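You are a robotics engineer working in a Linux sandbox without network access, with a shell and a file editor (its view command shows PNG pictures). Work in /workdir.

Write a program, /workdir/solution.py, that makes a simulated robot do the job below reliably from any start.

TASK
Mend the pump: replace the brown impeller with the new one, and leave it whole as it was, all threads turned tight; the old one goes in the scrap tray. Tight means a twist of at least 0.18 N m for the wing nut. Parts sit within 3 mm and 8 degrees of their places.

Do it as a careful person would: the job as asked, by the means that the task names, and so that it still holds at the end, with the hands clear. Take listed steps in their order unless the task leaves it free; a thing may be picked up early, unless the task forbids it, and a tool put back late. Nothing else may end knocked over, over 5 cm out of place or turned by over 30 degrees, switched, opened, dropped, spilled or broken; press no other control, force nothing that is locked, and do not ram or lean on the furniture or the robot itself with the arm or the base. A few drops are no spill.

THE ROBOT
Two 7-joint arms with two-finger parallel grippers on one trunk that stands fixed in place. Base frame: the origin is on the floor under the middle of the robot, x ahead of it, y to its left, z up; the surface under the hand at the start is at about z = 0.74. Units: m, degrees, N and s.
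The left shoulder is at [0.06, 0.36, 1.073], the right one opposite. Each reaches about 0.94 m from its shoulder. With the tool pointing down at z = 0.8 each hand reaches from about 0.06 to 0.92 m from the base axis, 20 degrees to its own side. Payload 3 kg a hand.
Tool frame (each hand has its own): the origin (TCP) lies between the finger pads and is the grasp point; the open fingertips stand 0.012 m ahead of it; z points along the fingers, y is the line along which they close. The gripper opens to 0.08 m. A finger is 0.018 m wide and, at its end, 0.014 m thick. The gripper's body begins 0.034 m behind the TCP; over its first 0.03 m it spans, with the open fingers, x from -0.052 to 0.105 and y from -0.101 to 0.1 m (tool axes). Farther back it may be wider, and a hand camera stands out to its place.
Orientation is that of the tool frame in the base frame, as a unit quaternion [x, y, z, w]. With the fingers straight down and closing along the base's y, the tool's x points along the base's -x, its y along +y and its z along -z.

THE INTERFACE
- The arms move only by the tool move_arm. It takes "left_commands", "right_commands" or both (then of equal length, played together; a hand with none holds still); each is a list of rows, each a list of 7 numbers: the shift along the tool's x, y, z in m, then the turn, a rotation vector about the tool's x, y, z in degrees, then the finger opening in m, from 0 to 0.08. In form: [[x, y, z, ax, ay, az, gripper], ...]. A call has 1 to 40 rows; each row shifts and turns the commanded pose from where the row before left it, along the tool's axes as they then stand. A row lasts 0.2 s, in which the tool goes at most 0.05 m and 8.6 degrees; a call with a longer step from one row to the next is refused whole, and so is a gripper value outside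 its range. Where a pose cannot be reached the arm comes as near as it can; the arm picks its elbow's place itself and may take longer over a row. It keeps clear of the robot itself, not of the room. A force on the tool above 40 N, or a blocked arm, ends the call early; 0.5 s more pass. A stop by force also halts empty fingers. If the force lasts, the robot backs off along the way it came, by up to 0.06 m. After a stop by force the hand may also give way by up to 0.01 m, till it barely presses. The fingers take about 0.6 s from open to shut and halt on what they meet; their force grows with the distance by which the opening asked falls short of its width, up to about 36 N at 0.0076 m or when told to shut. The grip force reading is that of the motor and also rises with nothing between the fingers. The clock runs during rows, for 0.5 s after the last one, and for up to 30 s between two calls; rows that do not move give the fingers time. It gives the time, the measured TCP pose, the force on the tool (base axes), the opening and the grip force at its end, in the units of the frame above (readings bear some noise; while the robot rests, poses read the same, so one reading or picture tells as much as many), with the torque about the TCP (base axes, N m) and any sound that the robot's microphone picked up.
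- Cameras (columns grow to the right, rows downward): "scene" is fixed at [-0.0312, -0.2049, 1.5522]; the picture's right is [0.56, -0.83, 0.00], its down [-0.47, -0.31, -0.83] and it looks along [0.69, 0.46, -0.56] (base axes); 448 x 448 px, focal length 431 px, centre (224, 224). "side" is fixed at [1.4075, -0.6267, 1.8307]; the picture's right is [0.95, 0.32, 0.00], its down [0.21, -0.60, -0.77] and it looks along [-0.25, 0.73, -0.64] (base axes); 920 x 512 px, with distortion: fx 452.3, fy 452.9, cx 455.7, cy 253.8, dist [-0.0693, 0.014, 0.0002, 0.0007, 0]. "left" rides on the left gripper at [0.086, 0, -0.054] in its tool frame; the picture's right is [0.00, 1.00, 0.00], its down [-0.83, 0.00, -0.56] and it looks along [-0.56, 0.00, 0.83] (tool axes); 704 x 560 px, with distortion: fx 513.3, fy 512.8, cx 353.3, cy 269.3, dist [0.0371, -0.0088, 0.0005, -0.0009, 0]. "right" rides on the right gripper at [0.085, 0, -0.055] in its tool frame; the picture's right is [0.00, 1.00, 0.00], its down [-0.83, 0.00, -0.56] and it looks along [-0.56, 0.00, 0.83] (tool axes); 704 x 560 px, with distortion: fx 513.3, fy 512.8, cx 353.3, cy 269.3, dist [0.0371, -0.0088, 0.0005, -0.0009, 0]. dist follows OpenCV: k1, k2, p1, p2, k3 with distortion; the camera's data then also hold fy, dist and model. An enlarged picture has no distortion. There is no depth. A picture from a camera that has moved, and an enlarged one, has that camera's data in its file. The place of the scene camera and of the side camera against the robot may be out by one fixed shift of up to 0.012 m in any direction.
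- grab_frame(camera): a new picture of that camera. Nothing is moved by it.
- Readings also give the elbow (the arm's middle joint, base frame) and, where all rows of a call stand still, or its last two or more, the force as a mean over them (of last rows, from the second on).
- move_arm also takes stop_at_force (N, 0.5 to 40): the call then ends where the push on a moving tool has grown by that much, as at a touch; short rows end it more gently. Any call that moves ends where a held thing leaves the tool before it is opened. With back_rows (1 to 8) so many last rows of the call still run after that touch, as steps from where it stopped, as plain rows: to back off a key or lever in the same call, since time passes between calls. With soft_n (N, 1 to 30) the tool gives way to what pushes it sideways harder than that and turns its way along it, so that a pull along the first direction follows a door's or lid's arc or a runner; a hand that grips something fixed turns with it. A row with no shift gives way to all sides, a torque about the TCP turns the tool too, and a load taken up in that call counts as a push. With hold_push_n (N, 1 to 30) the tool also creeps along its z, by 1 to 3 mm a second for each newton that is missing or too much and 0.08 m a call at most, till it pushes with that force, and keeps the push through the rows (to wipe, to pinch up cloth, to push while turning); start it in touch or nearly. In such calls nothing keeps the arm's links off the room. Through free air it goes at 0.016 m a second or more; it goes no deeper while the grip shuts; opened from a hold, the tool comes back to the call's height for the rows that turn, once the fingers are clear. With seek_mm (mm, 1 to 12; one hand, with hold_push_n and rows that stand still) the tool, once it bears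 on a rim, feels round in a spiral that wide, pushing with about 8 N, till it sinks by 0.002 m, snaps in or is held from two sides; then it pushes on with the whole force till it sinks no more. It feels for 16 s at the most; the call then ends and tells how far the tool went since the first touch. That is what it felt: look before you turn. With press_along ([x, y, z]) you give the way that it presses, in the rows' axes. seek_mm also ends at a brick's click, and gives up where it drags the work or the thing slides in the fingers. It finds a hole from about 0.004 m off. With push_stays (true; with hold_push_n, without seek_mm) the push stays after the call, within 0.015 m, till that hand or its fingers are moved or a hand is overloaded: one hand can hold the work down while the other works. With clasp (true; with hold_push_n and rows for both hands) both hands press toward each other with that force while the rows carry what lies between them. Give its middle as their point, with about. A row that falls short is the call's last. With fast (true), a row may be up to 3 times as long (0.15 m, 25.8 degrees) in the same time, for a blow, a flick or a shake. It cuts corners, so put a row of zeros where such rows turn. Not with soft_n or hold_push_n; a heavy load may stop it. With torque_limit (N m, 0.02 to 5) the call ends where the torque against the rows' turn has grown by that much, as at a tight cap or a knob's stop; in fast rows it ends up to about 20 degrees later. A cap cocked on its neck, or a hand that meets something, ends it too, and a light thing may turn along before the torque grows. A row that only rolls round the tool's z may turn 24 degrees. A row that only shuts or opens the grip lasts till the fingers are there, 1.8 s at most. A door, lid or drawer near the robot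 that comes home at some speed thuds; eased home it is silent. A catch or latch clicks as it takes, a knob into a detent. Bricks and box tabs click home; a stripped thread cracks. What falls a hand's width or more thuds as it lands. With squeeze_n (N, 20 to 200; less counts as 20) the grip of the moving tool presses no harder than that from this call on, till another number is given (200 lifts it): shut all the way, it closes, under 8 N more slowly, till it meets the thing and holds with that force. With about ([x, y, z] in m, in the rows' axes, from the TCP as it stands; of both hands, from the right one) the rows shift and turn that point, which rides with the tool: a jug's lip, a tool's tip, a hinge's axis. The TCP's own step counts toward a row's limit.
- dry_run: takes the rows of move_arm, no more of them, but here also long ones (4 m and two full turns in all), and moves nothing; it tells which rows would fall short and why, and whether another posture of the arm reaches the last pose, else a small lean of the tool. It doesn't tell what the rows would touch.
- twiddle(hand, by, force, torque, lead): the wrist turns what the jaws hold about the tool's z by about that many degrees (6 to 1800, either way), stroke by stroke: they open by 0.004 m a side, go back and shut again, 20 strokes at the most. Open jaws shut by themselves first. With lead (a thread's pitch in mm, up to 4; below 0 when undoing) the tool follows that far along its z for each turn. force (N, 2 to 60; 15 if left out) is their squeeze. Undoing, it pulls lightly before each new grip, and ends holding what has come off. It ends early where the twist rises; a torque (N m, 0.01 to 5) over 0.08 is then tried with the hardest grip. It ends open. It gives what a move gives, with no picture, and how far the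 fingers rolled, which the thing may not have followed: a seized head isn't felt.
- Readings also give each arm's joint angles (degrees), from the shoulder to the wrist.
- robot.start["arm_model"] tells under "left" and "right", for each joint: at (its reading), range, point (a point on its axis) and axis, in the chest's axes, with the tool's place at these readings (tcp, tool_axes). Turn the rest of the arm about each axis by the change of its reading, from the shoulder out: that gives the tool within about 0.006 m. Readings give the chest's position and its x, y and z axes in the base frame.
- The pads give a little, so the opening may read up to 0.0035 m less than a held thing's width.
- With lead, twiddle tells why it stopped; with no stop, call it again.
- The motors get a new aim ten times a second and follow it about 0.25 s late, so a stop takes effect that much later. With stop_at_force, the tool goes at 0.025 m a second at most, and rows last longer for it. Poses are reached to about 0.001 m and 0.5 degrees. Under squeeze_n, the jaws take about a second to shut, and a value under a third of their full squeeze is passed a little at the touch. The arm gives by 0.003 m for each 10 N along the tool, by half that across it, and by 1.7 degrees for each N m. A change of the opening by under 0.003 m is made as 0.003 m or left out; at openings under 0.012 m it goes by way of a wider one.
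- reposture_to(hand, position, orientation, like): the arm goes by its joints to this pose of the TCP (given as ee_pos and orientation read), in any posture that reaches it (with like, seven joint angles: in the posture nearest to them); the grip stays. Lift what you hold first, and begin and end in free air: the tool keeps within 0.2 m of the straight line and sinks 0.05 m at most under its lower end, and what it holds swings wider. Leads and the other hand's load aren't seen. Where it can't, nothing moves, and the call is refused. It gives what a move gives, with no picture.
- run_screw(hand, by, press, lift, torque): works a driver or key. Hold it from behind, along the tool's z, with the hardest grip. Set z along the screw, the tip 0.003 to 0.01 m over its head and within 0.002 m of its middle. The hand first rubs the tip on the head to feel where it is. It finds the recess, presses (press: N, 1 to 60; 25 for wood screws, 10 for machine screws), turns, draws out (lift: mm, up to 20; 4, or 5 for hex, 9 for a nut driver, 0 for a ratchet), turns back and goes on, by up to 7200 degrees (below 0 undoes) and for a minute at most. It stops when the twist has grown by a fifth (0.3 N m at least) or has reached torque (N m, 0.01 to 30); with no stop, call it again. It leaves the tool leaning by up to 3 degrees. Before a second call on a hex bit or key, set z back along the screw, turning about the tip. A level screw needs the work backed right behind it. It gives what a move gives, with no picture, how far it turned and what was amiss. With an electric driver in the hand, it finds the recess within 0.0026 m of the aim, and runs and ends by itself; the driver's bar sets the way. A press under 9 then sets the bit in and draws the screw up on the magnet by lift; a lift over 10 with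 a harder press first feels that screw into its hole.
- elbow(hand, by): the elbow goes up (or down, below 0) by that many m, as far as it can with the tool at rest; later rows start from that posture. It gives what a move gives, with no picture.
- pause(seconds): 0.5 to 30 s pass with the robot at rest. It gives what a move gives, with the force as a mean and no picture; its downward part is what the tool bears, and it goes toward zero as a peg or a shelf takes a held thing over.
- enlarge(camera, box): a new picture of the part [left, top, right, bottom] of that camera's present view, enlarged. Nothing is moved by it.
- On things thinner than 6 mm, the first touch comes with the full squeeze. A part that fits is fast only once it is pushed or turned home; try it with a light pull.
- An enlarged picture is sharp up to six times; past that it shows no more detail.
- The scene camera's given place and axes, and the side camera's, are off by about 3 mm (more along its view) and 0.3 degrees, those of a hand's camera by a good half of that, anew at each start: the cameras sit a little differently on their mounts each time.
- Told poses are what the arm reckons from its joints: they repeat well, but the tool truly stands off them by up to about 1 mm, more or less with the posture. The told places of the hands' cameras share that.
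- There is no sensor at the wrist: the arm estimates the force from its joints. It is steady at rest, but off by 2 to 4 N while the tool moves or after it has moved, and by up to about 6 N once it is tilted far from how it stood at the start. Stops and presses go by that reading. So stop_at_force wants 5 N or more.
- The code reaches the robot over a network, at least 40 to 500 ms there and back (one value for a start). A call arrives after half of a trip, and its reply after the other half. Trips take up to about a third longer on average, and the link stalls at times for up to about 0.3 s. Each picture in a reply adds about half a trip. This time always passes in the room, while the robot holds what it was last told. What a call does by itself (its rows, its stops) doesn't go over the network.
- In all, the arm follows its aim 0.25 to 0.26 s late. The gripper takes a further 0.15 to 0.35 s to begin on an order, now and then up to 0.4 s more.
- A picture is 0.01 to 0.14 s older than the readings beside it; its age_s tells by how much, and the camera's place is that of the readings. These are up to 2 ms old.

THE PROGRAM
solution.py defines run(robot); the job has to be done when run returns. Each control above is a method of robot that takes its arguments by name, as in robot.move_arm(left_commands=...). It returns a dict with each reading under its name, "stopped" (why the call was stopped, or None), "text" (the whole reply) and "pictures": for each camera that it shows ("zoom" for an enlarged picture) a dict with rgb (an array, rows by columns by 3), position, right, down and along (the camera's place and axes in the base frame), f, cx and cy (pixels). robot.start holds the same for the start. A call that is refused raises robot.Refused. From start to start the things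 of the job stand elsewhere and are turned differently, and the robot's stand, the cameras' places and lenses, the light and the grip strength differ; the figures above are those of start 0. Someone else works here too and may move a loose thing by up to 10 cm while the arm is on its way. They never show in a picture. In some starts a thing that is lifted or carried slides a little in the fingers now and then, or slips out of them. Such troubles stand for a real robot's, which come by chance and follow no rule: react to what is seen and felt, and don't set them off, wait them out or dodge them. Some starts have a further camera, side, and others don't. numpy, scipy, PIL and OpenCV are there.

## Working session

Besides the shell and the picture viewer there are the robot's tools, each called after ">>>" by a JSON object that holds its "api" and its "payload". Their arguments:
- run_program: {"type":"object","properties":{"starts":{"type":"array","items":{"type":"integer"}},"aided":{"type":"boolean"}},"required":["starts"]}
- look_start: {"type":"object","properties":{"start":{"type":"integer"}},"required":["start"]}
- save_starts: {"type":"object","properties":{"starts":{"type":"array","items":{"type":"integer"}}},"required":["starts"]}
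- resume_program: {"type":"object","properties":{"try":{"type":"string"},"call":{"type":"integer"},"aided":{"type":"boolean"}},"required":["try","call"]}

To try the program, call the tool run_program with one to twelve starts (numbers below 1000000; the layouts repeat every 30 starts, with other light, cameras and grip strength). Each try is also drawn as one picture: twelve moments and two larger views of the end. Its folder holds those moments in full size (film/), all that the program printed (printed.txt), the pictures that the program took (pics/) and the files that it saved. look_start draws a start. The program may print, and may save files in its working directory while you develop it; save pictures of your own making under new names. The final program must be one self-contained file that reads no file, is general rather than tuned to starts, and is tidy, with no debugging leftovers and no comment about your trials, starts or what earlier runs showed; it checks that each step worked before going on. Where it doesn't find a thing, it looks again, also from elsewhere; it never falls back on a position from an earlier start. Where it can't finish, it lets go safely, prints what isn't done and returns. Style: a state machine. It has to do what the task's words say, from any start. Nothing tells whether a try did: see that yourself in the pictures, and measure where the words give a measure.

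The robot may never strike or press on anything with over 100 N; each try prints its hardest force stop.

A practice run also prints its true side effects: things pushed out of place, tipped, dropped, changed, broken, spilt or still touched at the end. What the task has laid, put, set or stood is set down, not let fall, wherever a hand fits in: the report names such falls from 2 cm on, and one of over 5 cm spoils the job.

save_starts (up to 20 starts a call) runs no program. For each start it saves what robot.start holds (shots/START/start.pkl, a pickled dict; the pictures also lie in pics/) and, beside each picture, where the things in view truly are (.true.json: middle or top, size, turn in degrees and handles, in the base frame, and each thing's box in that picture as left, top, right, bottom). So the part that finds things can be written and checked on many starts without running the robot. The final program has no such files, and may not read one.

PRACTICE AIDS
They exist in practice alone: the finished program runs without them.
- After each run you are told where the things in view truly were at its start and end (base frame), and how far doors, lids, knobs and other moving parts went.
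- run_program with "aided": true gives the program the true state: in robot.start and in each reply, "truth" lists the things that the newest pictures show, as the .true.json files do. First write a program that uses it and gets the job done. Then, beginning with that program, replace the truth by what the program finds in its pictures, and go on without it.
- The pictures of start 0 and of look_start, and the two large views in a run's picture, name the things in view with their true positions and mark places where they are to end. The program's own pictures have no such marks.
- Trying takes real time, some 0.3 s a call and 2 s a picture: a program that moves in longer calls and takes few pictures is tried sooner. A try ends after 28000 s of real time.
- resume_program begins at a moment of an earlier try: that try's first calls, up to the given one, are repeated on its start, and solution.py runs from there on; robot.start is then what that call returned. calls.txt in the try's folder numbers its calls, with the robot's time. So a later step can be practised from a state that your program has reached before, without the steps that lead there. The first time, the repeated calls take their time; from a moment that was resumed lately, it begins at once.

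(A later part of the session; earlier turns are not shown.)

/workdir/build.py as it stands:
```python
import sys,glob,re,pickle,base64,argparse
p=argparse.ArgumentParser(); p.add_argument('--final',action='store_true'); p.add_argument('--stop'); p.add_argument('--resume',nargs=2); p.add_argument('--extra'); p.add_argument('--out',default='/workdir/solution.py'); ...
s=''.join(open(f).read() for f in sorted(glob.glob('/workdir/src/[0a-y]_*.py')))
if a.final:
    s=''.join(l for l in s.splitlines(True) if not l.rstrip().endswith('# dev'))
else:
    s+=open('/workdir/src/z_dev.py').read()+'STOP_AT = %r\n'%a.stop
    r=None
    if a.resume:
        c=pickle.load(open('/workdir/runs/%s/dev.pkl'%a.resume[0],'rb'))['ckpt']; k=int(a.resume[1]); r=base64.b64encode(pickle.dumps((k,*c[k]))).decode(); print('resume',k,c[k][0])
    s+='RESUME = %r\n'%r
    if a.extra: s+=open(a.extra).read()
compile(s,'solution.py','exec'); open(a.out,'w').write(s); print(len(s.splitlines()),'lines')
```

```bash
cd /workdir && cat src/f_see.py
```

```text
# ---------------------------------------------------------------- looking and handling

def is_sure(guess, score=0.6, overlap=0.4):
    return guess is not None and guess.score > score and guess.overlap > overlap and guess.support > 20


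def levelled(frame):
    """The pose without a lean that is too small to be real."""
    return upright(*frame[:3, 3], heading(frame)) if lean(frame) < 4 else frame


class Worker:
    """Finds, picks up and sets down the parts with either arm."""

    def __init__(self, robot):
        self.left, self.right = Arm(robot, 'left'), Arm(robot, 'right')
        self.arm = self.left
        self.bench = Bench()

    # -- getting about

    def other(self, arm):
        return self.right if arm is self.left else self.left

    def safe_height(self, arm):
        tops = [carry(frame, shape.points)[:, 2].max() for shape, frame, _ in self.bench.others(arm.load)]
        return max(tops, default=BOARD_Z + 0.12) + 0.02 + (arm.load.grip_height if arm.load else 0.012)

    def travel(self, arm, goal):
        self.park(self.other(arm))
        arm.travel(goal, self.safe_height(arm))

    def park(self, arm):
        place = upright(0.36, 1.3 * arm.shoulder[1], BOARD_Z + 0.33)
        if distance(place, arm.aim) > 0.02:
            arm.travel(place, BOARD_Z + 0.25)

    def look(self, arm):
        view = arm.look()
        if arm.load:
            arm.load.pose = view.hand @ arm.load.grip
        self.bench.survey(view)
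        return view

    def look_down_on(self, arm, point, height, yaw=0.0):
        """A picture with `point` in its middle, taken with the hand `height` above it."""
        back = max(0.0, (height + 0.055) * np.tan(np.radians(29)) - 0.085)
        self.travel(arm, arm.within_reach(upright(*point, yaw) @ pose((-back, 0, height))))
        return self.look(arm)

    # -- finding

    def spot(self, view, part):
        """Looks for a loose part anywhere in the picture."""
        bench = self.bench
        whole_pump = part is bench.motor and bench.housing.place == 'pump'
        shape = PUMP if whole_pump else part.shape
        seated = [p for p in bench.parts if p.place == 'pump'] if part is bench.motor else []
        others = bench.others(part, *seated)
        seeds = bench.seeds(view, part, shape, 4 if part.is_small else 2, others)
        if part.is_small:
            guess = locate(view, shape, part.colour, [part.turned(pose(seed), 15) for seed in seeds],
                           0.012, spread(10, 2, 1, 15), others)
            if not is_sure(guess, 0.8):
                groups = [[frame @ upright(0, 0, 0, yaw) for attitude in part.attitudes
                           for frame in [pose(seed) @ upright(0, 0, 0, way) @ attitude for way in range(0, 360, 30)]
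                           for yaw in part.spins] for seed in seeds]
                leaning = locate(view, shape, part.colour, groups, 0.012, spread(10, 6, 12, 15), others, 8)
                if leaning and (not guess or leaning.score > guess.score + 0.05):
                    guess = leaning
        else:
            guess = locate(view, shape, part.colour, [part.turned(pose(seed), 8) for seed in seeds],
                           0.05, spread(20, 2, 0.3, 10), others, 6)
        shown('spot ' + part.name, view, guess)  # dev
        return guess if is_sure(guess, 0.4 if part is bench.tray else 0.5, 0.35) else None

    def found(self, part, frame):
        if part is self.bench.motor:
            self.bench.put_motor(frame)
        else:
            part.pose = levelled(frame)
        part.place = 'bench'

    def search_views(self, near):
        """Pictures round the point `near` first, then all along the bench."""
        if near is not None:
            arm = self.arm if self.arm.spare_reach(pose(near)) > -0.05 else self.other(self.arm)
            for roll in (30, -60, 120, -140):
                yield self.look_down_on(arm, (*near[:2], BOARD_Z), 0.24, arm.middle_yaw(near) + roll)
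        for arm in (self.arm, self.other(self.arm)):
            side = np.sign(arm.shoulder[1])
            for x, y, height in ((0.42, 0.26, 0.43), (0.42, -0.02, 0.43), (0.6, 0.0, 0.3), (0.6, 0.22, 0.3),
                                 (0.6, 0.44, 0.3), (0.38, 0.36, 0.28), (0.38, 0.1, 0.28)):
                self.travel(arm, upright(x, side * y, BOARD_Z + height))
                yield self.look(arm)

    def search(self, part):
        near = None if part.pose is None else part.pose[:3, 3]
        part.place = 'lost'
        for view in self.search_views(near):
            guess = self.spot(view, part)
            if guess:
                return self.found(part, guess.pose)
        raise Trouble(f'the {part.name} is nowhere to be seen')

    def refit(self, views, part, sigma):
        """The part's pose adjusted to the pictures, if it still is about where it was."""
        others = self.bench.others(part)
        guess = Guess(part.shape, part.pose, sigma)
        fit([guess], views, (3, 2, 1, 0.6) if part.is_small else (5, 3, 2, 1), others)
        guess.overlap = overlap_of(views[-1], guess, part.colour, others)
        shown('refit ' + part.name, views[-1], guess)  # dev
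        return guess if is_sure(guess, 0.4 if part is self.bench.tray else 0.6, 0.3) else None

    def sight_pump(self, view):
        """Measures the pump anew. If it is gone from its place, finds it and gives up the step."""
        bench = self.bench
        closed = bench.housing.place == 'pump'
        others = bench.others(bench.motor, *[bench.housing, bench.old, bench.new] if closed else [])
        level = upright(*bench.motor.pose[:2, 3], BOARD_Z, heading(bench.motor.pose))
        whole = Guess(PUMP if closed else MOTOR, bench.motor.pose, spread(5, 1, 0.2, 4), level)
        fit([whole], [view], (4, 2, 1, 0.6), others)
        shown('pump', view, whole)  # dev
        if whole.score < 0.5 or whole.support < 60:
            guess = self.spot(view, bench.motor)
            if guess:
                self.found(bench.motor, guess.pose)
            else:
                self.search(bench.motor)
            raise Trouble('the pump was not where it had been')
        bench.put_motor(whole.pose)
        if closed:
            motor = Guess(MOTOR, whole.pose, spread(0.5, 0.05, 0.03, 0.5))
            housing = Guess(HOUSING, bench.seat(bench.housing), spread(0.5, 0.05, 0.03, 0.5))
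            fit([motor, housing], [view], (1, 0.6), others)
            bench.put_motor(motor.pose)
            bench.housing.pose = housing.pose

    def calibrate_camera(self, arm, part, shape):
        """Finds how the camera sits on its mount from pictures of one thing with the wrist rolled round."""
        x, y, top = *part.pose[:2, 3], carry(part.pose, shape.points)[:, 2].max()
        place = arm.within_reach(upright(x, y, max(top + 0.06, self.safe_height(arm))))
        views = []
        for roll in (135, 45, -45, -135):
            self.travel(arm, place @ upright(0, 0, 0, arm.middle_yaw(place[:3, 3]) + roll))
            views.append(self.look(arm))
        others = self.bench.others(part, *[p for p in self.bench.parts if p.place == 'pump' and p not in self.bench.nuts])
        guess = Guess(shape, part.pose, spread(10, 0.3 if lean(part.pose) < 4 else 4, 0.3 if lean(part.pose) < 4 else 8, 8),
                      pose((0, 0, BOARD_Z - part.pose[2, 3] if lean(part.pose) < 4 else 0)) @ levelled(part.pose))
        mount = Guess(None, arm.correction, spread(2.5, 2.5, 0.2, 0.2), np.eye(4))
        fit([guess], views, (10, 7, 5, 3, 2, 1, 0.7), others, mount)
        shown('calibrate', views[1], guess); note('mount', arm.side, where(mount.pose), np.degrees(gap(mount.pose, np.eye(4))[3:]).round(2))  # dev
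        if guess.score < 0.5:
            self.search(part)
            raise Trouble(f'the {part.name} could not be measured')
        arm.correction, arm.calibrated = mount.pose, True
        self.found(part, guess.pose)

    def sight_load(self, arm, view=None):
        """Measures how the part sits between the fingers."""
        part = arm.load
        if view is None:
            view = arm.look(carry(arm.pose @ part.grip, part.shape.middle), 1.3 * part.shape.radius) \
                if part.is_small else self.look(arm)
        seen = view.from_hand()
        sigma = np.r_[np.array([2, 0.6, 1.2]) * MM, np.radians([1.5, 5, 1.5 if part.shape is NUT else 5])]
        guess = Guess(part.shape, part.grip, sigma)
        fit([guess], [seen], (2, 1, 0.6, 0.4) if part.is_small else (4, 2, 1, 0.6))
        if guess.score < 0.7:
            for pitch in (-24, -12, 0, 12, 24):
                for slide in (-0.003, 0.003) if pitch == 0 else (0,):
                    other = Guess(part.shape, pose((0, 0, slide), turn('y', pitch)) @ part.grip, 2.5 * sigma)
                    fit([other], [seen], (6, 4, 2, 1, 0.6))
                    guess = other if other.score > guess.score + 0.04 else guess
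        shown('load ' + part.name, seen, guess); note('  grip moved', (gap(guess.pose, part.grip)[:3] * 1000).round(2), np.degrees(gap(guess.pose, part.grip)[3:]).round(1))  # dev
        if guess.score > 0.45:
            part.grip = guess.pose
        part.pose = view.hand @ part.grip
        return guess.score > 0.45

    # -- picking up

    def grasp_for(self, arm, part, frame=None, goals=()):
        """The best pose of the hand on the part; one that also serves at one of the `goals`. None if there is none."""
        frame = levelled(part.pose if frame is None else frame)
        obstacles = self.bench.obstacles(part, *[self.bench.motor] if part.place == 'pump' else [])
        best, best_merit = None, -np.inf
        for rank, yaw in enumerate(part.grip_yaws):
            grip = upright(0, 0, part.grip_height, yaw)
            hand = frame @ grip
            if arm.reaches(hand) and (not goals or any(arm.reaches(goal @ grip) for goal in goals)):
                room = 0.02 if part.place == 'pump' else clearance(hand, part.opening, obstacles)
                merit = min(room, 0.02) - 0.0004 * rank - 0.00002 * abs(arm.roll_of(hand) - 20 * np.sign(-arm.middle_roll))
                if room > 0.003 and merit > best_merit:
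                    best, best_merit = hand, merit
        return best

    def hover(self, arm, part, goals):
        """Brings the open hand over the part, wherever that now is. Returns the grasp."""
        for _ in range(6):
            grasp = self.grasp_for(arm, part, goals=goals)
            if grasp is None:
                raise Trouble(f'the {arm.side} hand cannot get at the {part.name}')
            arm.opening = part.opening
            self.travel(arm, grasp @ pose((0, 0, 0.07)))
            view = self.look(arm)
            before = part.pose
            if part.place == 'pump':
                self.sight_pump(view)
                return part.pose @ inverse(before) @ grasp
            level = lean(part.pose) < 4
            sigma = spread(5, 0.8, 0.7, 10) if level else spread(5, 4, 8, 10)
            guess = self.refit([view], part, sigma) or self.spot(view, part)
            if guess is None:
                self.search(part)
                continue
            self.found(part, guess.pose)
            if distance(part.pose, before) < 0.008 and np.linalg.norm(gap(part.pose, before)[3:]) < 0.2:
                grasp, before = part.pose @ inverse(before) @ grasp, part.pose
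                arm.go(grasp @ pose((0, 0, 0.028)))
                close = arm.look(part.middle, 1.4 * part.shape.radius) if part.is_small else self.look(arm)
                guess = self.refit([view, close], part, sigma)
                if guess and self.refit([close], part, sigma):
                    self.found(part, guess.pose)
                    return part.pose @ inverse(before) @ grasp
        raise Trouble(f'the {part.name} does not keep still')

    def grasp(self, arm, part, goals=()):
        """Shuts the fingers on the part where it is."""
        grasp = levelled(self.hover(arm, part, goals))
        above = grasp @ pose((0, 0, 0.016))
        arm.line(above, 0.02).rest(2).run()
        arm.settle(above)
        if arm.lower(0.016) > 0.003:
            raise Trouble(f'the fingers met something beside the {part.name}')
        arm.jaws(0).rest(2).run()
        note('grasp', part.name, arm.width, arm.force)  # dev
        if not part.fits_jaws(arm.width):
            raise Trouble(f'the fingers missed the {part.name}')
        part.grip = inverse(arm.pose) @ part.pose
        part.grip[1, 3] = 0

    def take(self, arm, part):
        arm.load, part.place = part, 'hand'

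    def pick(self, arm, part, goals=()):
        self.grasp(arm, part, goals)
        self.take(arm, part)
        arm.line(raised(arm.aim, 0.035), 0.012).rest(2).run()

    # -- setting down

    def places_for(self, part, wish):
        """Places on the bare board with room for the part, those with the least `wish(points)` first."""
        need = part.shape.radius + (0.018 if part.is_small else 0.008)
        room = self.bench.room(part)[::2, ::2]
        cells = GRID[::2, ::2][room >= need]
        cost = wish(cells) - 1.5 * np.minimum(room[room >= need] - need, 0.02)
        cost += 2 * np.maximum(np.linalg.norm(cells[:, :2] - self.arm.shoulder[:2], axis=1) - 0.7, 0)
        return cells[np.argsort(cost)]

    def aside(self, part):
        """A wish for places near the pump that leave room to work on it and on the other parts."""
        bench = self.bench

        def away(cells, other, enough):
            return np.maximum(enough - np.linalg.norm(cells[:, :2] - other[:2], axis=1), 0)

        def wish(cells):
            cost = 0.5 * np.linalg.norm(cells[:, :2] - bench.motor.pose[:2, 3], axis=1)
            cost += 3 * away(cells, bench.motor.pose[:, 3], 0.19)
            if part is bench.housing:
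                return cost + sum(away(cells, p.pose[:, 3], 0.17) for p in (bench.new, bench.tray) if p.place == 'bench')
            if bench.old.place == bench.housing.place == 'pump':
                for kept in self.places_for(bench.housing, self.aside(bench.housing))[:1]:
                    cost += 6 * away(cells, kept, 0.11)
            return cost
        return wish

    def drop_pose(self, arm, part, point, obstacles, enough=0.012):
        """The pose in which this arm can stand the part on `point`, or None."""
        best, best_merit = None, -np.inf
        for roll in range(-120, 121, 30):
            hand = upright(*point, arm.middle_yaw(point) + roll)
            frame = hand @ upright(0, 0, 0, heading(part.grip))
            hand = frame @ inverse(part.grip)
            if arm.reaches(hand, 0.015):
                room = clearance(hand, part.opening, obstacles)
                merit = min(room, 0.03) - 0.00005 * abs(wrap(heading(hand) - heading(arm.aim)))
                if room >= enough and merit > best_merit:
                    best, best_merit = frame, merit
        return best

    def put_aside(self, arm, taker=None):
        """Stands the part on the bare board, where `taker` too can pick it up."""
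        part = arm.load
        for _ in range(5):
            obstacles = self.bench.obstacles(part)
            for point in self.places_for(part, self.aside(part)):
                if arm.spare_reach(pose(point)) > 0.02 and (not taker or taker.spare_reach(pose(point)) > 0.025):
                    frame = self.drop_pose(arm, part, point, obstacles)
                    if frame is not None and (not taker or self.grasp_for(taker, part, frame) is not None):
                        break
            else:
                raise Trouble(f'there is no room for the {part.name}')
            self.travel(arm, raised(frame @ inverse(part.grip), 0.04))
            view = self.look(arm)
            cell = tuple(np.round((point[:2] - GRID[0, 0, :2]) / CELL).astype(int))
            if self.bench.room(part)[cell] > part.shape.radius:
                self.sight_load(arm, None if part.is_small else view)
                if self.set_down(arm, frame, 'bench'):
                    return
                self.bench.bare[np.linalg.norm(GRID - point, axis=-1) < part.shape.radius] = False
        raise Trouble(f'the {part.name} could not be set down')

    def set_down(self, arm, frame, place):
        """Lowers the part into `frame` and lets go, unless it meets something on the way."""
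        part = arm.load
        hand = frame @ inverse(part.grip)
        if lean(hand) > 4 and clearance(hand, part.opening, self.bench.obstacles(part)) < 0.006:
            hand = upright(*hand[:3, 3], heading(hand))
        arm.go(raised(hand, 0.03))
        arm.line(raised(hand, -0.8 * MM), 0.005).rest(2).run(stop_at_force=GUARD_FORCE)
        note('set down', part.name, 'short', round((arm.pose[2, 3] - hand[2, 3]) * 1000, 1), arm.force, where(frame))  # dev
        if arm.pose[2, 3] - hand[2, 3] > 0.005:
            arm.line(raised(arm.aim, 0.04)).rest(1).run()
            return False
        arm.load, part.place, part.pose = None, place, frame
        arm.jaws(part.opening).rest(1).line(raised(arm.aim, 0.045), 0.02).run()
        return True
```

```bash
cd /workdir && cat src/g_job.py src/z_dev.py
```

```text
# ---------------------------------------------------------------- the job

SLOT = 0.007           # an opening that drops over the nut's wings
SLOT_PLAY = 12         # degrees that the fingers turn before they take the wings along
WING_CLEAR = 0.014     # the lift that takes the fingertips over the wings
TIGHT = 0.18           # N m
PROBES = [(0, 0), (0, 0), (0.7, 0), (-0.7, 0), (0, 0.7), (0, -0.7), (1.4, 0), (-1.4, 0)]  # mm


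class Repair(Worker):
    """The state machine: each state is a method that returns the name of the next one."""

    def __init__(self, robot):
        super().__init__(robot)
        self.home = None
        self.tight = set()

    def work(self, state='survey'):
        troubles = {}
        while state != 'done':
            entered(self, state)  # dev
            try:
                state = getattr(self, state)()
            except Trouble as trouble:
                print(f'{state}: {trouble}')
                troubles[state] = troubles.get(state, 0) + 1
                if troubles[state] > 5:
                    return self.give_up(state)
                try:
                    self.recover()
                except Trouble as trouble:
                    print(f'recovering: {trouble}')

    def give_up(self, state):
        print('Not done: from', state)

    def recover(self):
        """Empties and lifts the hands, and finds what was lost."""
        for arm in (self.arm, self.other(self.arm)):
            arm.queue, arm.aim = [], arm.pose
            if arm.aim[2, 3] < self.safe_height(arm):
                if not arm.load:
                    arm.jaws(min(max(arm.opening, arm.width + 0.005), 0.08))
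                arm.line(raised(arm.aim, self.safe_height(arm) - arm.aim[2, 3]), 0.015).run()
            if arm.load:
                self.put_aside(arm)
        for part in self.bench.parts:
            if part.place == 'lost' and part.pose is not None:
                self.search(part)

    # -- states

    def survey(self):
        bench = self.bench
        wanted = (bench.motor, bench.tray, bench.new)
        bench.motor.pose = np.eye(4)
        for part in (bench.housing, bench.old, *bench.nuts):
            part.place, part.pose = 'pump', pose((0, 0, -9))
        best = {}
        for count, view in enumerate(self.search_views(None)):
            for part in wanted:
                guess = self.spot(view, part)
                if guess and guess.support > best.get(part, 0):
                    best[part] = guess.support
                    self.found(part, guess.pose)
                    for seated in (bench.housing, bench.old, *bench.nuts) if part is bench.motor else ():
                        seated.pose = bench.seat(seated)
            if count >= 1 and len(best) == len(wanted):
                self.arm = max((self.left, self.right), key=self.spare_at_studs)
                return 'calibrate'
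        raise Trouble('not found: ' + ', '.join(part.name for part in wanted if part not in best))

    def calibrate(self):
        self.calibrate_camera(self.arm, self.bench.motor, PUMP)
        self.home = self.bench.motor.pose
        return 'draw_pump_near'

    def draw_pump_near(self):
        bench, arm = self.bench, self.arm
        if self.spare_at_studs(arm) < 0.02:
            inward = np.r_[unit(arm.shoulder[:2] - bench.motor.pose[:2, 3]), 0]
            self.slide_pump(bench.motor.pose[:3, 3] + inward * (0.028 - self.spare_at_studs(arm)))
            if self.spare_at_studs(arm) < 0.015:
                raise Trouble('the pump is still too far away')
        return 'take_off_nuts'

    def take_off_nuts(self):
        for nut in self.bench.nuts:
            if nut.place == 'pump':
                self.unscrew(nut)
                self.put_aside(self.arm)
                return 'take_off_nuts'
        return 'take_off_housing'

    def take_off_housing(self):
        arm, housing = self.arm, self.bench.housing
        if housing.place == 'pump':
            self.grasp(arm, housing)
            start = arm.pose
            self.take(arm, housing)
            if not arm.rise(0.036, 0.004).rest(2).run(stop_at_force=GUARD_FORCE):
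                arm.line(start, 0.004).run()
                arm.load, housing.place = None, 'pump'
                raise Trouble('the housing sticks')
            self.put_aside(arm)
        return 'pull_old_impeller'

    def pull_old_impeller(self):
        arm, bench = self.arm, self.bench
        if bench.old.place == 'pump':
            self.grasp(arm, bench.old)
            start = arm.aim
            for _ in range(8):  # dev
                arm.rise(0.0025).rest(2).run(); note('pull', round((arm.pose[2, 3] - start[2, 3]) * 1000, 1), arm.force, arm.width)  # dev
            arm.line(raised(start, 0.022), 0.002).rest().run()
            motor = Guess(MOTOR, bench.motor.pose, spread(3, 1, 0.5, 3))
            fit([motor], [view := arm.look()], (4, 2, 1), [(IMPELLER, arm.pose @ bench.old.grip, 0.001)])
            shown('pulled', view, motor); note('pulled', arm.force, arm.width)  # dev
            if motor.score < 0.5 or not bench.old.fits_jaws(arm.width):
                arm.line(start, 0.003).run()
                raise Trouble('the brown impeller did not come off')
            self.take(arm, bench.old)
        return 'scrap_old_impeller'

    def scrap_old_impeller(self):
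        bench = self.bench
        old, tray = bench.old, bench.tray
        for _ in range(8):
            arm = next((a for a in (self.left, self.right) if a.load is old), None)
            if old.place == 'tray':
                return 'fit_new_impeller'
            if arm is None:
                able = [a for a in (self.arm, self.other(self.arm)) if self.grasp_for(a, old) is not None]
                if not able:
                    raise Trouble('neither hand can get at the brown impeller')
                self.fetch(next((a for a in able if self.tray_pose(a) is not None), able[0]), old)
            elif (frame := self.tray_pose(arm)) is None:
                self.put_aside(arm, self.other(arm))
            else:
                self.travel(arm, raised(frame @ inverse(old.grip), 0.1))
                view, before = self.look(arm), tray.pose
                guess = self.refit([view], tray, spread(8, 1, 0.5, 8)) or self.spot(view, tray)
                if guess is None:
                    self.search(tray)
                    continue
                self.found(tray, guess.pose)
                if distance(before, tray.pose) < 0.012:
                    self.set_down(arm, tray.pose @ inverse(before) @ frame, 'tray')
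        raise Trouble('the brown impeller is not in the tray')

    def fit_new_impeller(self):
        arm, bench = self.arm, self.bench
        new = bench.new
        if new.place != 'pump':
            seats = [bench.seat(new) @ upright(0, 0, 0, yaw) for yaw in (0, 90, 180, 270)]
            self.bring(new, seats)
            quarter = min(range(4), key=lambda k: abs(arm.roll_of(seats[k] @ inverse(new.grip)) + arm.middle_roll))
            self.slip_over(new, lambda: bench.seat(new) @ upright(0, 0, SHAFT_TOP - IMPELLER_SEAT, 90 * quarter))
            hand = bench.seat(new) @ upright(0, 0, 0, 90 * quarter) @ inverse(new.grip)
            arm.load, new.place, new.pose = None, 'pump', hand @ new.grip
            self.push_home(hand)
            arm.jaws(new.opening).rest(1).line(raised(arm.aim, 0.07), 0.02).rest().run()
        view = self.look(arm)
        self.sight_pump(view)
        guess = self.refit([arm.look(new.middle, 0.04)], new, spread(0.2, 5, 0.5, 5))
        note('new seated', guess and where(inverse(bench.seat(new)) @ guess.pose))  # dev
        return 'fit_housing'

    def fit_housing(self):
        arm, bench = self.arm, self.bench
        housing = bench.housing
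        if housing.place != 'pump':
            self.bring(housing, [bench.seat(housing)])
            self.slip_over(housing, lambda: raised(bench.seat(housing), STUD_TOP - HOUSING_SEAT))
            hand = bench.seat(housing) @ inverse(housing.grip)
            short = arm.lower(arm.pose[2, 3] - hand[2, 3] + 1 * MM, 0.003)
            note('housing short', short, arm.force)  # dev
            if short > 0.003:
                raise Trouble('the housing does not go down the studs')
            arm.load, housing.place, housing.pose = None, 'pump', bench.seat(housing)
            arm.jaws(housing.opening).rest(1).line(raised(arm.aim, 0.06), 0.02).rest().run()
        self.sight_pump(self.look(arm))
        note('housing seated', where(inverse(bench.seat(housing)) @ housing.pose))  # dev
        return 'put_on_nuts'

    def put_on_nuts(self):
        for nut in self.bench.nuts:
            if nut not in self.tight:
                if nut.place != 'pump':
                    self.start_nut(nut)
                self.screw_down(nut)
                self.tighten(nut)
                self.tight.add(nut)
                return 'put_on_nuts'
        return 'put_pump_back'

    def put_pump_back(self):
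        if distance(self.bench.motor.pose, self.home) > 0.01:
            self.slide_pump(self.home[:3, 3])
        return 'inspect'

    def inspect(self):
        self.park(self.left)
        self.park(self.right)
        return 'done'

    # -- steps

    def spare_at_studs(self, arm):
        return min(arm.spare_reach(raised(self.bench.seat(nut), nut.grip_height)) for nut in self.bench.nuts)

    def slide_pump(self, point):
        """Slides the closed pump over the board by the housing's neck."""
        arm, bench = self.arm, self.bench
        self.grasp(arm, bench.housing)
        shift = np.r_[point[:2] - bench.motor.pose[:2, 3], 0]
        arm.rise(1.2 * MM).line(pose(shift) @ arm.aim, 0.004).rest(1).rise(-1.2 * MM).rest(2).run()
        bench.put_motor(pose(shift) @ bench.motor.pose)
        arm.jaws(bench.housing.opening).rest(1).line(raised(arm.aim, 0.07), 0.02).rest().run()
        self.sight_pump(self.look(arm))

    def tray_pose(self, arm):
        """Where this arm can stand the brown impeller in the tray, or None."""
        old, tray = self.bench.old, self.bench.tray
        obstacles = self.bench.obstacles(old, tray)
        inward = np.r_[unit(arm.shoulder[:2] - tray.pose[:2, 3]), 0]
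        for offset in (0, 0.01, 0.02):
            point = np.r_[tray.pose[:2, 3], BOARD_Z + TRAY_FLOOR] + offset * inward
            frame = self.drop_pose(arm, old, point, obstacles, 0.008)
            if frame is not None:
                return frame
        return None

    def fetch(self, arm, part, goals=()):
        if not arm.calibrated:
            self.calibrate_camera(arm, part, part.shape)
        self.pick(arm, part, goals)

    def bring(self, part, goals):
        """Gets the part into the working hand, straight and fit for one of the goals."""
        arm, helper = self.arm, self.other(self.arm)
        for _ in range(5):
            if self.grasp_for(arm, part, goals=goals) is not None:
                self.pick(arm, part, goals)
                if self.sight_load(arm) and lean(part.grip) < 3.5:
                    return
                self.put_aside(arm)
            else:
                mover = arm if self.grasp_for(arm, part) is not None else helper
                self.fetch(mover, part)
                self.put_aside(mover, arm)
        raise Trouble(f'no good grip on the {part.name}')

    def slip_over(self, part, entry):
        """Brings the held part a little way onto its studs or shaft; `entry()` is its pose at their tips."""
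        arm = self.arm
        for across, aside in PROBES:
            self.travel(arm, levelled(raised(entry() @ inverse(part.grip), 0.05)))
            self.sight_pump(self.look(arm))
            arm.go(raised(entry() @ inverse(part.grip), 0.012))
            if part.shape is NUT:
                view = arm.look(carry(entry(), (0, 0, 0.008)), 0.022)
                self.sight_stud(view, part)
                seen = self.sight_load(arm, view)
            else:
                view = self.look(arm)
                seen = self.sight_load(arm, None if part.is_small else view)
                self.sight_pump(view)
            if not seen or lean(part.grip) > 4:
                raise Trouble(f'the {part.name} has shifted in the fingers')
            above = raised(entry() @ inverse(part.grip), 1.5 * MM) @ pose((across * MM, aside * MM, 0))
            arm.line(above, 0.006).rest(2).run()
            arm.settle(above)
            short = arm.lower(5 * MM, 0.0015)
            note('probe', part.name, across, aside, 'short', round(short * 1000, 1), arm.force, (gap(arm.pose, above)[:2] * 1000).round(1))  # dev
            if short < 1.5 * MM:
                return
        raise Trouble(f'the {part.name} does not find its place')

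    def push_home(self, hand):
        """Presses the impeller down its shaft till it sinks no more."""
        arm = self.arm
        arm.rise(hand[2, 3] - arm.pose[2, 3], 0.002).rest(2).run()
        for _ in range(8):
            before = arm.pose[2, 3]
            arm.rise(-0.002).rest(2).run()
            note('push', round((arm.pose[2, 3] - hand[2, 3]) * 1000, 1), round((arm.pose[2, 3] - arm.aim[2, 3]) * 1000, 1), arm.force)  # dev
            pressed = arm.pose[2, 3] - arm.aim[2, 3]
            if pressed > 0.009 or (pressed > 0.006 and before - arm.pose[2, 3] < 0.5 * MM and arm.pose[2, 3] < hand[2, 3] + 1.2 * MM):
                break
        arm.rise(arm.pose[2, 3] - arm.aim[2, 3]).rest(1).run()

    # -- wing nuts

    def side_yaw(self, nut, roll=0):
        """A yaw of the hand over the nut's stud from which the camera sees the whole pump."""
        stud = self.bench.seat(nut)[:3, 3]
        outward = np.degrees(np.arctan2(*(stud - self.bench.motor.pose[:3, 3])[1::-1]))
        middle = self.arm.middle_yaw(stud) + roll
        return middle + wrap(outward + 90 - middle, 180)

    def sight_stud(self, view, nut):
        """Corrects the pump's place by a close picture of one stud."""
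        bench = self.bench
        foot = raised(bench.seat(nut), -NUT_SEAT)
        stud = Guess(STUD, foot, spread(0.3, 0.1, 0.02, 0.02))
        fit([stud], [view], (1, 0.6, 0.4), bench.others(bench.motor))
        shown('stud', view, stud); note('  stud moved', (gap(stud.pose, foot)[:3] * 1000).round(2))  # dev
        if stud.score > 0.5:
            bench.put_motor(pose(gap(stud.pose, foot)[:3]) @ bench.motor.pose)

    def sight_nut(self, nut):
        """Measures the nut on its stud. Returns how far it stands above its seat."""
        arm, bench = self.arm, self.bench
        arm.opening = SLOT
        self.travel(arm, upright(*bench.seat(nut)[:3, 3], self.side_yaw(nut)) @ pose((0, 0, nut.grip_height + 0.06)))
        self.sight_pump(self.look(arm))
        seat = bench.seat(nut)
        view = arm.look(carry(seat, (0, 0, 0.012)), 0.024)
        poses = [frame for lift in (0, 3, 6) for frame in nut.turned(raised(seat, lift * MM), 15)]
        guess = locate(view, NUT, 'brass', [poses], 0, spread(0.12, 4, 1.5, 15), bench.others(nut))
        shown('nut', view, guess); note('  nut on stud', guess and where(inverse(seat) @ guess.pose))  # dev
        if not is_sure(guess, 0.6, 0.2):
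            nut.place = 'lost'
            raise Trouble(f'{nut.name} is not on its stud')
        lift = guess.pose[2, 3] - seat[2, 3]
        nut.pose = upright(*seat[:2, 3], seat[2, 3] + lift, heading(guess.pose))
        return lift

    def over_wings(self, nut, way):
        """Queues the way to just over the wings, with the most room for turning `way` (+1 undoes).

        Returns the hand's pose on the wings and the degrees of the stroke from there.
        """
        arm = self.arm
        middle = arm.middle_yaw(nut.pose[:3, 3])
        roll = wrap(heading(nut.pose) - middle + 55 * way, 180) - 55 * way
        hand = upright(*nut.pose[:3, 3], middle + roll) @ pose((0, 0, nut.grip_height))
        if arm.aim[2, 3] < hand[2, 3] + WING_CLEAR / 2:
            arm.rise(WING_CLEAR)
        arm.roll(roll - arm.roll_of(arm.aim)).line(raised(hand, WING_CLEAR)).rest(1)
        return hand, 90 * way - roll

    def turned_by(self, nut, degrees):
        """Follows the nut along its thread. Returns its rise."""
        seat = self.bench.seat(nut)[2, 3]
        rise = np.clip(nut.pose[2, 3] + THREAD_PITCH * degrees / 360, seat, seat + THREAD_LENGTH) - nut.pose[2, 3]
        nut.pose = nut.pose @ upright(0, 0, rise, degrees)
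        return rise

    def grip_wings(self, nut, way):
        """Shuts the fingers on the wings. Returns the degrees of the stroke that they can make."""
        arm = self.arm
        hand, stroke = self.over_wings(nut, way)
        arm.rest(1).run()
        arm.settle(raised(hand, WING_CLEAR))
        if arm.lower(WING_CLEAR, 0.007) > 0.003:
            raise Trouble(f'the fingers do not drop over the wings of {nut.name}')
        arm.jaws(0).rest(1).run()
        if not nut.fits_jaws(arm.width):
            raise Trouble(f'the fingers missed the wings of {nut.name}')
        return stroke

    def spin(self, nut, way, strokes):
        """Turns the easy-running nut with the fingers a little open, half a turn at a time."""
        for _ in range(strokes):
            hand, stroke = self.over_wings(nut, way)
            self.arm.line(hand).roll(stroke + way * SLOT_PLAY, self.turned_by(nut, stroke))
        self.arm.run(torque_limit=0.45)

    def unscrew(self, nut):
        """Runs the nut off its thread and lifts it from the stud."""
        arm = self.arm
        for _ in range(5):
            lift = self.sight_nut(nut)
            stroke = self.grip_wings(nut, 1)
            if lift > THREAD_LENGTH - 0.6 * MM:
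                nut.grip = inverse(arm.pose) @ nut.pose
                if self.comes_off(nut):
                    return
            rise = self.turned_by(nut, stroke)
            arm.swing(nut.pose[:3, 3], 24, pace=6).rest(1).run(); note('loosen', arm.torque, arm.force)  # dev
            arm.roll(stroke - 24, rise).jaws(SLOT).rest(1)
            left = THREAD_LENGTH - lift - rise
            self.spin(nut, 1, int(np.ceil(2 * left / THREAD_PITCH)) + 1)
        raise Trouble(f'{nut.name} does not come off')

    def comes_off(self, nut):
        """Lifts the gripped nut from its stud if a light pull shows it free."""
        arm = self.arm
        start, rest = arm.aim, arm.pose
        for height in (0.003, 0.007):
            arm.line(raised(start, height), 0.002).rest(2).run()
            note('nut pull', round((arm.pose[2, 3] - rest[2, 3]) * 1000, 1), arm.force)  # dev
            if arm.pose[2, 3] - rest[2, 3] < height - 1.4 * MM:
                arm.line(start, 0.002).rest(1).run()
                return False
        self.take(arm, nut)
        arm.rise(0.012, 0.004).run()
        return True

    def start_nut(self, nut):
        """Sets the nut on its stud and gives it its first turn."""
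        arm, bench = self.arm, self.bench
        self.bring(nut, ())
        yaw = self.side_yaw(nut, 55) + heading(nut.grip)
        self.slip_over(nut, lambda: upright(*bench.seat(nut)[:2, 3], bench.motor.pose[2, 3] + STUD_TOP, yaw))
        seat = bench.seat(nut)
        nut.pose = upright(*seat[:2, 3], seat[2, 3] + THREAD_LENGTH, yaw)
        short = arm.lower((arm.pose @ nut.grip)[2, 3] - nut.pose[2, 3] + 1.2 * MM, 0.0015)
        note('nut down', round(short * 1000, 1), arm.force)  # dev
        arm.load, nut.place = None, 'pump'
        stroke = -140 - arm.roll_of(arm.aim)
        arm.swing(seat[:3, 3], stroke, self.turned_by(nut, stroke)).rest(1).run(torque_limit=0.3)
        note('nut started', stroke, round(((arm.pose @ nut.grip)[2, 3] - seat[2, 3]) * 1000, 1), arm.force, arm.torque)  # dev
        arm.jaws(SLOT).rest(1).run()

    def screw_down(self, nut):
        """Runs the nut down to within a turn of its seat."""
        arm = self.arm
        for _ in range(6):
            lift = self.sight_nut(nut)
            if lift < 1.1 * THREAD_PITCH:
                return
            if lift < THREAD_LENGTH - 0.6 * MM:
                self.spin(nut, -1, int((lift - 0.45 * THREAD_PITCH) * 2 / THREAD_PITCH))
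            else:
                stroke = self.grip_wings(nut, -1)
                arm.rise(-1.2 * MM).roll(stroke, self.turned_by(nut, stroke), 15).rest(1).run(torque_limit=0.3)
                arm.jaws(SLOT).rest(1).run()
        raise Trouble(f'{nut.name} does not run down its thread')

    def tighten(self, nut):
        """Turns the nut onto its seat and on, till the twist measures well over what counts as tight."""
        arm = self.arm
        for _ in range(6):
            stroke = self.grip_wings(nut, -1)
            before = arm.roll_of(arm.pose)
            free = arm.roll(stroke, pace=6).rest(1).run(torque_limit=0.2)
            self.turned_by(nut, arm.roll_of(arm.pose) - before)
            note('stroke', stroke, round(arm.roll_of(arm.pose) - before), arm.torque)  # dev
            if not free:
                arm.rest().run()
                note('twist rest', arm.torque, round(heading(arm.pose), 2), round(heading(arm.aim), 2))  # dev
                slack = arm.torque
                for _ in range(8):
                    arm.roll(-1.2).rest().run()
                    note('twist', arm.torque, round(heading(arm.pose), 2), round(heading(arm.aim), 2))  # dev
                    if arm.torque - slack > 0.4:
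                        break
                loaded = arm.torque
                arm.jaws(SLOT).rest().run()
                note('twist open', arm.torque, round(heading(arm.pose), 2), 'diff', round(loaded - arm.torque, 2))  # dev
                arm.rise(WING_CLEAR).run()
                return
            arm.jaws(SLOT).rest(1).run()
        raise Trouble(f'{nut.name} does not get tight')


def run(robot):
    Repair(robot).work()


# ---- development only
import pickle, base64, sys, time, json
DEV = dict(robot=None, calls=0, n=0, log=None, time=0, truth=[])
def note(*a):
    line = '%5.0f #%d ' % (DEV['time'], DEV['calls']) + ' '.join(str(x) for x in a)
    if DEV['log']: DEV['log'].write(line + '\n'); DEV['log'].flush()
    else: print(line)
def where(f): return '(%.1f %.1f %.1f) y%.1f t%.1f' % (*(f[:3, 3] * 1000), heading(f), lean(f))
def shown(tag, view, guess):
    note(tag, *(['none'] if guess is None else [where(guess.pose), 's%.2f o%.2f n%d' % (guess.score, guess.overlap, guess.support)]), 'v%d' % DEV['n'])
    if guess is not None and DEV['log']:
        p = view.edges_of(guess.shape, guess.pose)[0]
        DEV.setdefault('fits', []).append((DEV['n'], tag, view.project(carry(guess.pose, p)).astype(np.float32)))
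class Proxy:
    def __init__(s, robot): s.__dict__['r'] = robot
    def __getattr__(s, k):
        v = getattr(s.r, k)
        if k in ('start', 'Refused') or not callable(v): return v
        def call(**kw):
            r = v(**kw); DEV['calls'] += 1; DEV['time'] = r.get('time', DEV['time'])
            if r.get('truth'): DEV['truth'] = r['truth']
            for l in r['text'].split('\n'):
                if any(w in l for w in ('sound', 'thud', 'click', 'crack', 'heard')): note('SOUND', l[:150])
            return r
        return call
_look = Arm.look
def look_dev(self, at=None, radius=0.0):
    v = _look(self, at, radius); DEV['n'] += 1
    if DEV['log']:
        DEV.setdefault('views', {})[DEV['n']] = dict(call=DEV['calls'], side=self.side, told=v.told, camera=v.camera, hand=v.hand, focal=v.focal, centre=v.centre, dist=v.dist, width=self.width, tint=v.tint, truth=DEV['truth'], zoom=at is not None)
    return v
Arm.look = look_dev
SHAPES = dict(MOTOR=MOTOR, HOUSING=HOUSING, NUT=NUT, IMPELLER=IMPELLER, TRAY=TRAY)
def plain(job):
    P = job.bench.parts; ix = lambda p: None if p is None else P.index(p)
    return dict(parts=[(p.pose, p.place, p.grip) for p in P], bare=np.packbits(job.bench.bare), board=np.packbits(job.bench.board), main=job.arm.side, home=job.home, tight=[ix(p) for p in job.tight],
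                arms={a.side: dict(reading={k: v for k, v in a.reading.items() if k not in ('pictures', 'truth', 'arm_model')}, mount=a.mount, correction=a.correction, calibrated=a.calibrated, tint=a.tint, aim=a.aim, opening=a.opening, load=ix(a.load), shoulder=a.shoulder, middle_roll=a.middle_roll, lens={**a.lens, 'rgb': None}) for a in (job.left, job.right)})
def restore(robot, d):
    job = Repair.__new__(Repair); job.bench = Bench(); P = job.bench.parts
    for p, v in zip(P, d['parts']): p.pose, p.place, p.grip = v
    for k in ('bare', 'board'): setattr(job.bench, k, np.unpackbits(d[k])[:job.bench.bare.size].reshape(job.bench.bare.shape) > 0)
    for side, v in d['arms'].items():
        a = Arm.__new__(Arm); a.__dict__.update(v, robot=robot, side=side, queue=[], load=None if v['load'] is None else P[v['load']]); a.lens['rgb'] = np.zeros((560, 704, 3), np.uint8); setattr(job, side, a)
    job.arm = getattr(job, d['main']); job.home = d['home']; job.tight = {P[i] for i in d['tight']}
    return job
def dump():
    if DEV['log']: pickle.dump({k: DEV.get(k) for k in ('views', 'fits', 'ckpt')}, open('dev.pkl', 'wb'))
class Enough(BaseException): pass
def entered(job, state):
    note('=====', state)
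    DEV.setdefault('ckpt', {})[DEV['calls']] = (state, plain(job)); dump()
    if state == STOP_AT: raise Enough()
def run(robot):
    DEV['log'] = open('log.txt', 'w'); px = Proxy(robot)
    import builtins
    globals()['print'] = lambda *a: (builtins.print(*a), note('PRINT', *a))
    try:
        if RESUME:
            DEV['calls'], state, d = pickle.loads(base64.b64decode(RESUME)); job = restore(px, d)
            EXTRA(job, state)
        else: EXTRA(Repair(px), 'survey')
    except Enough: pass
    finally: dump()
def EXTRA(job, state): job.work(state)
```

```bash
cd /workdir && python3 build.py --stop take_off_nuts && ls runs | tail -20; nproc; free -g
```

```text
1748 lines
002_start0
003_start0
004_start0
005_start0
006_start0
007_start0
008_start0
009_start0
010_start1
010_start13
010_start15
010_start2
010_start3
010_start4
011_start0
011_start3
012_start4
2
               total        used        free      shared  buff/cache   available
Mem:               3           0           3           0           0           3
Swap:              0           0           0
```

>>> {"api": "run_program", "payload": {"starts": [0,2,4,13,15], "aided": true}}

```text
start 0: the program ran to its end; ended at 21 s after 13 calls; force stops 0; side effects: none; picture: runs/013_start0/film.png
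truly, at the start (base frame, m): drain pump motor middle [0.566, 0.159, 0.784], turned -121.0 degrees; impeller middle [0.572, 0.008, 0.762], turned 160.0 degrees; pump housing middle [0.566, 0.159, 0.832], turned -121.0 degrees; wing nut middle [0.609, 0.133, 0.817], turned -121.0 degrees; wing nut middle [0.562, 0.215, 0.817], turned -121.0 degrees; wing nut middle [0.515, 0.137, 0.817], turned -121.0 degrees; scrap tray top [0.612, -0.132, 0.754], turned -91.0 degrees; scrap tray middle [0.612, -0.132, 0.761], turned -91.0 degrees; green parts board middle [0.575, 0.159, 0.745], turned -91.0 degrees; drain pump leaflet middle [0.878, 0.205, 0.873], turned -90.0 degrees
truly, at the end (base frame, m): drain pump motor middle [0.566, 0.159, 0.784], turned -121.0 degrees; impeller middle [0.572, 0.008, 0.762], turned 160.0 degrees; pump housing middle [0.566, 0.159, 0.832], turned -121.0 degrees; wing nut middle [0.609, 0.133, 0.817], turned -121.0 degrees; wing nut middle [0.562, 0.215, 0.817], turned -121.0 degrees; wing nut middle [0.515, 0.137, 0.817], turned -121.0 degrees; brown impeller middle [0.563, 0.161, 0.816], turned -121.0 degrees; scrap tray top [0.612, -0.132, 0.754], turned -91.0 degrees; green parts board middle [0.575, 0.159, 0.745], turned -91.0 degrees; drain pump leaflet middle [0.878, 0.205, 0.873], turned -90.0 degrees; scrap tray middle [0.612, -0.132, 0.761], turned -91.0 degrees

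start 2: the program ran to its end; ended at 79 s after 43 calls; force stops 0; side effects: none; picture: runs/013_start2/film.png
truly, at the start (base frame, m): drain pump motor middle [0.803, 0.129, 0.784], turned -87.0 degrees; impeller middle [0.633, 0.01, 0.762], turned 178.0 degrees; pump housing middle [0.802, 0.129, 0.832], turned -87.0 degrees; wing nut middle [0.853, 0.132, 0.817], turned -87.0 degrees; wing nut middle [0.768, 0.173, 0.817], turned -87.0 degrees; wing nut middle [0.772, 0.082, 0.817], turned -87.0 degrees; scrap tray top [0.779, -0.144, 0.754], turned -90.0 degrees; scrap tray middle [0.779, -0.144, 0.761], turned -90.0 degrees; green parts board middle [0.739, 0.146, 0.745], turned -90.0 degrees
truly, at the end (base frame, m): drain pump motor middle [0.765, 0.144, 0.784], turned -89.0 degrees; impeller middle [0.633, 0.01, 0.762], turned 178.0 degrees; pump housing middle [0.765, 0.144, 0.832], turned -89.0 degrees; wing nut middle [0.815, 0.145, 0.817], turned -89.0 degrees; wing nut middle [0.732, 0.189, 0.817], turned -89.0 degrees; wing nut middle [0.734, 0.097, 0.817], turned -89.0 degrees; scrap tray top [0.779, -0.144, 0.754], turned -90.0 degrees; green parts board middle [0.739, 0.146, 0.745], turned -90.0 degrees; drain pump leaflet middle [1.017, 0.222, 0.873], turned -89.0 degrees; scrap tray middle [0.779, -0.144, 0.761], turned -90.0 degrees
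draw_pump_near: the pump was not where it had been
draw_pump_near: the pump was not where it had been
draw_pump_near: the pump was not where it had been

start 4: the program ran to its end; ended at 23 s after 13 calls; force stops 0; side effects: none; picture: runs/013_start4/film.png
truly, at the start (base frame, m): drain pump motor middle [0.528, 0.314, 0.784], turned -69.0 degrees; impeller middle [0.429, 0.065, 0.757], turned 49.0 degrees; pump housing middle [0.528, 0.314, 0.832], turned -69.0 degrees; wing nut middle [0.575, 0.332, 0.817], turned -69.0 degrees; wing nut middle [0.481, 0.346, 0.817], turned -69.0 degrees; wing nut middle [0.514, 0.26, 0.817], turned -69.0 degrees; scrap tray top [0.563, -0.032, 0.754], turned 1.0 degrees; scrap tray middle [0.563, -0.032, 0.761], turned 1.0 degrees; green parts board middle [0.588, 0.221, 0.745], turned -88.0 degrees
truly, at the end (base frame, m): drain pump motor middle [0.528, 0.314, 0.784], turned -69.0 degrees; impeller middle [0.429, 0.065, 0.757], turned 49.0 degrees; pump housing middle [0.528, 0.314, 0.832], turned -69.0 degrees; wing nut middle [0.575, 0.332, 0.817], turned -69.0 degrees; wing nut middle [0.481, 0.346, 0.817], turned -69.0 degrees; wing nut middle [0.514, 0.26, 0.817], turned -69.0 degrees; scrap tray top [0.563, -0.032, 0.754], turned 1.0 degrees; green parts board middle [0.588, 0.221, 0.745], turned -88.0 degrees; drain pump leaflet middle [0.87, 0.25, 0.873], turned -91.0 degrees; scrap tray middle [0.563, -0.032, 0.761], turned 1.0 degrees

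start 13: the program ran to its end; ended at 41 s after 24 calls; force stops 0; side effects: none; picture: runs/013_start13/film.png
truly, at the start (base frame, m): drain pump motor middle [0.793, 0.078, 0.784], turned -68.0 degrees; impeller middle [0.752, 0.318, 0.762], turned -20.0 degrees; pump housing middle [0.793, 0.077, 0.832], turned -68.0 degrees; wing nut middle [0.84, 0.096, 0.817], turned -68.0 degrees; wing nut middle [0.746, 0.108, 0.817], turned -68.0 degrees; wing nut middle [0.78, 0.023, 0.817], turned -68.0 degrees; scrap tray top [0.779, -0.091, 0.754], turned -91.0 degrees; green parts board middle [0.743, 0.2, 0.745], turned -91.0 degrees; scrap tray middle [0.779, -0.091, 0.761], turned -91.0 degrees
truly, at the end (base frame, m): drain pump motor middle [0.755, 0.093, 0.784], turned -61.0 degrees; impeller middle [0.752, 0.318, 0.762], turned -20.0 degrees; pump housing middle [0.754, 0.093, 0.832], turned -61.0 degrees; wing nut middle [0.798, 0.118, 0.817], turned -61.0 degrees; wing nut middle [0.704, 0.117, 0.817], turned -61.0 degrees; wing nut middle [0.749, 0.037, 0.817], turned -61.0 degrees; scrap tray top [0.779, -0.091, 0.754], turned -91.0 degrees; green parts board middle [0.743, 0.2, 0.745], turned -91.0 degrees; scrap tray middle [0.779, -0.091, 0.761], turned -91.0 degrees; drain pump leaflet middle [1.018, 0.186, 0.873], turned -89.0 degrees
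draw_pump_near: the pump was not where it had been

start 15: the program ran to its end; ended at 112 s after 60 calls; force stops 0; side effects: none; picture: runs/013_start15/film.png
truly, at the start (base frame, m): drain pump motor middle [0.751, -0.089, 0.784], turned -94.0 degrees; impeller middle [0.533, -0.093, 0.759], turned 0.0 degrees; pump housing middle [0.75, -0.089, 0.832], turned -94.0 degrees; wing nut middle [0.8, -0.093, 0.817], turned -94.0 degrees; wing nut middle [0.721, -0.041, 0.817], turned -94.0 degrees; wing nut middle [0.715, -0.133, 0.817], turned -94.0 degrees; scrap tray top [0.735, -0.254, 0.754], turned -90.0 degrees; green parts board middle [0.697, 0.037, 0.745], turned -90.0 degrees; scrap tray middle [0.735, -0.254, 0.761], turned -90.0 degrees; drain pump leaflet middle [0.972, 0.022, 0.873], turned -89.0 degrees
truly, at the end (base frame, m): drain pump motor middle [0.751, -0.089, 0.784], turned -94.0 degrees; impeller middle [0.533, -0.093, 0.759], turned 0.0 degrees; pump housing middle [0.75, -0.089, 0.832], turned -94.0 degrees; wing nut middle [0.8, -0.093, 0.817], turned -94.0 degrees; wing nut middle [0.721, -0.041, 0.817], turned -94.0 degrees; wing nut middle [0.715, -0.133, 0.817], turned -94.0 degrees; scrap tray top [0.735, -0.254, 0.754], turned -90.0 degrees; green parts board middle [0.697, 0.037, 0.745], turned -90.0 degrees; scrap tray middle [0.735, -0.254, 0.761], turned -90.0 degrees; drain pump leaflet middle [0.972, 0.022, 0.873], turned -89.0 degrees
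calibrate: the right arm cannot get to its place
calibrate: the right arm cannot get to its place
calibrate: the right arm cannot get to its place
calibrate: the right arm cannot get to its place
calibrate: the right arm cannot get to its place
calibrate: the right arm cannot get to its place
Not done: from calibrate
```

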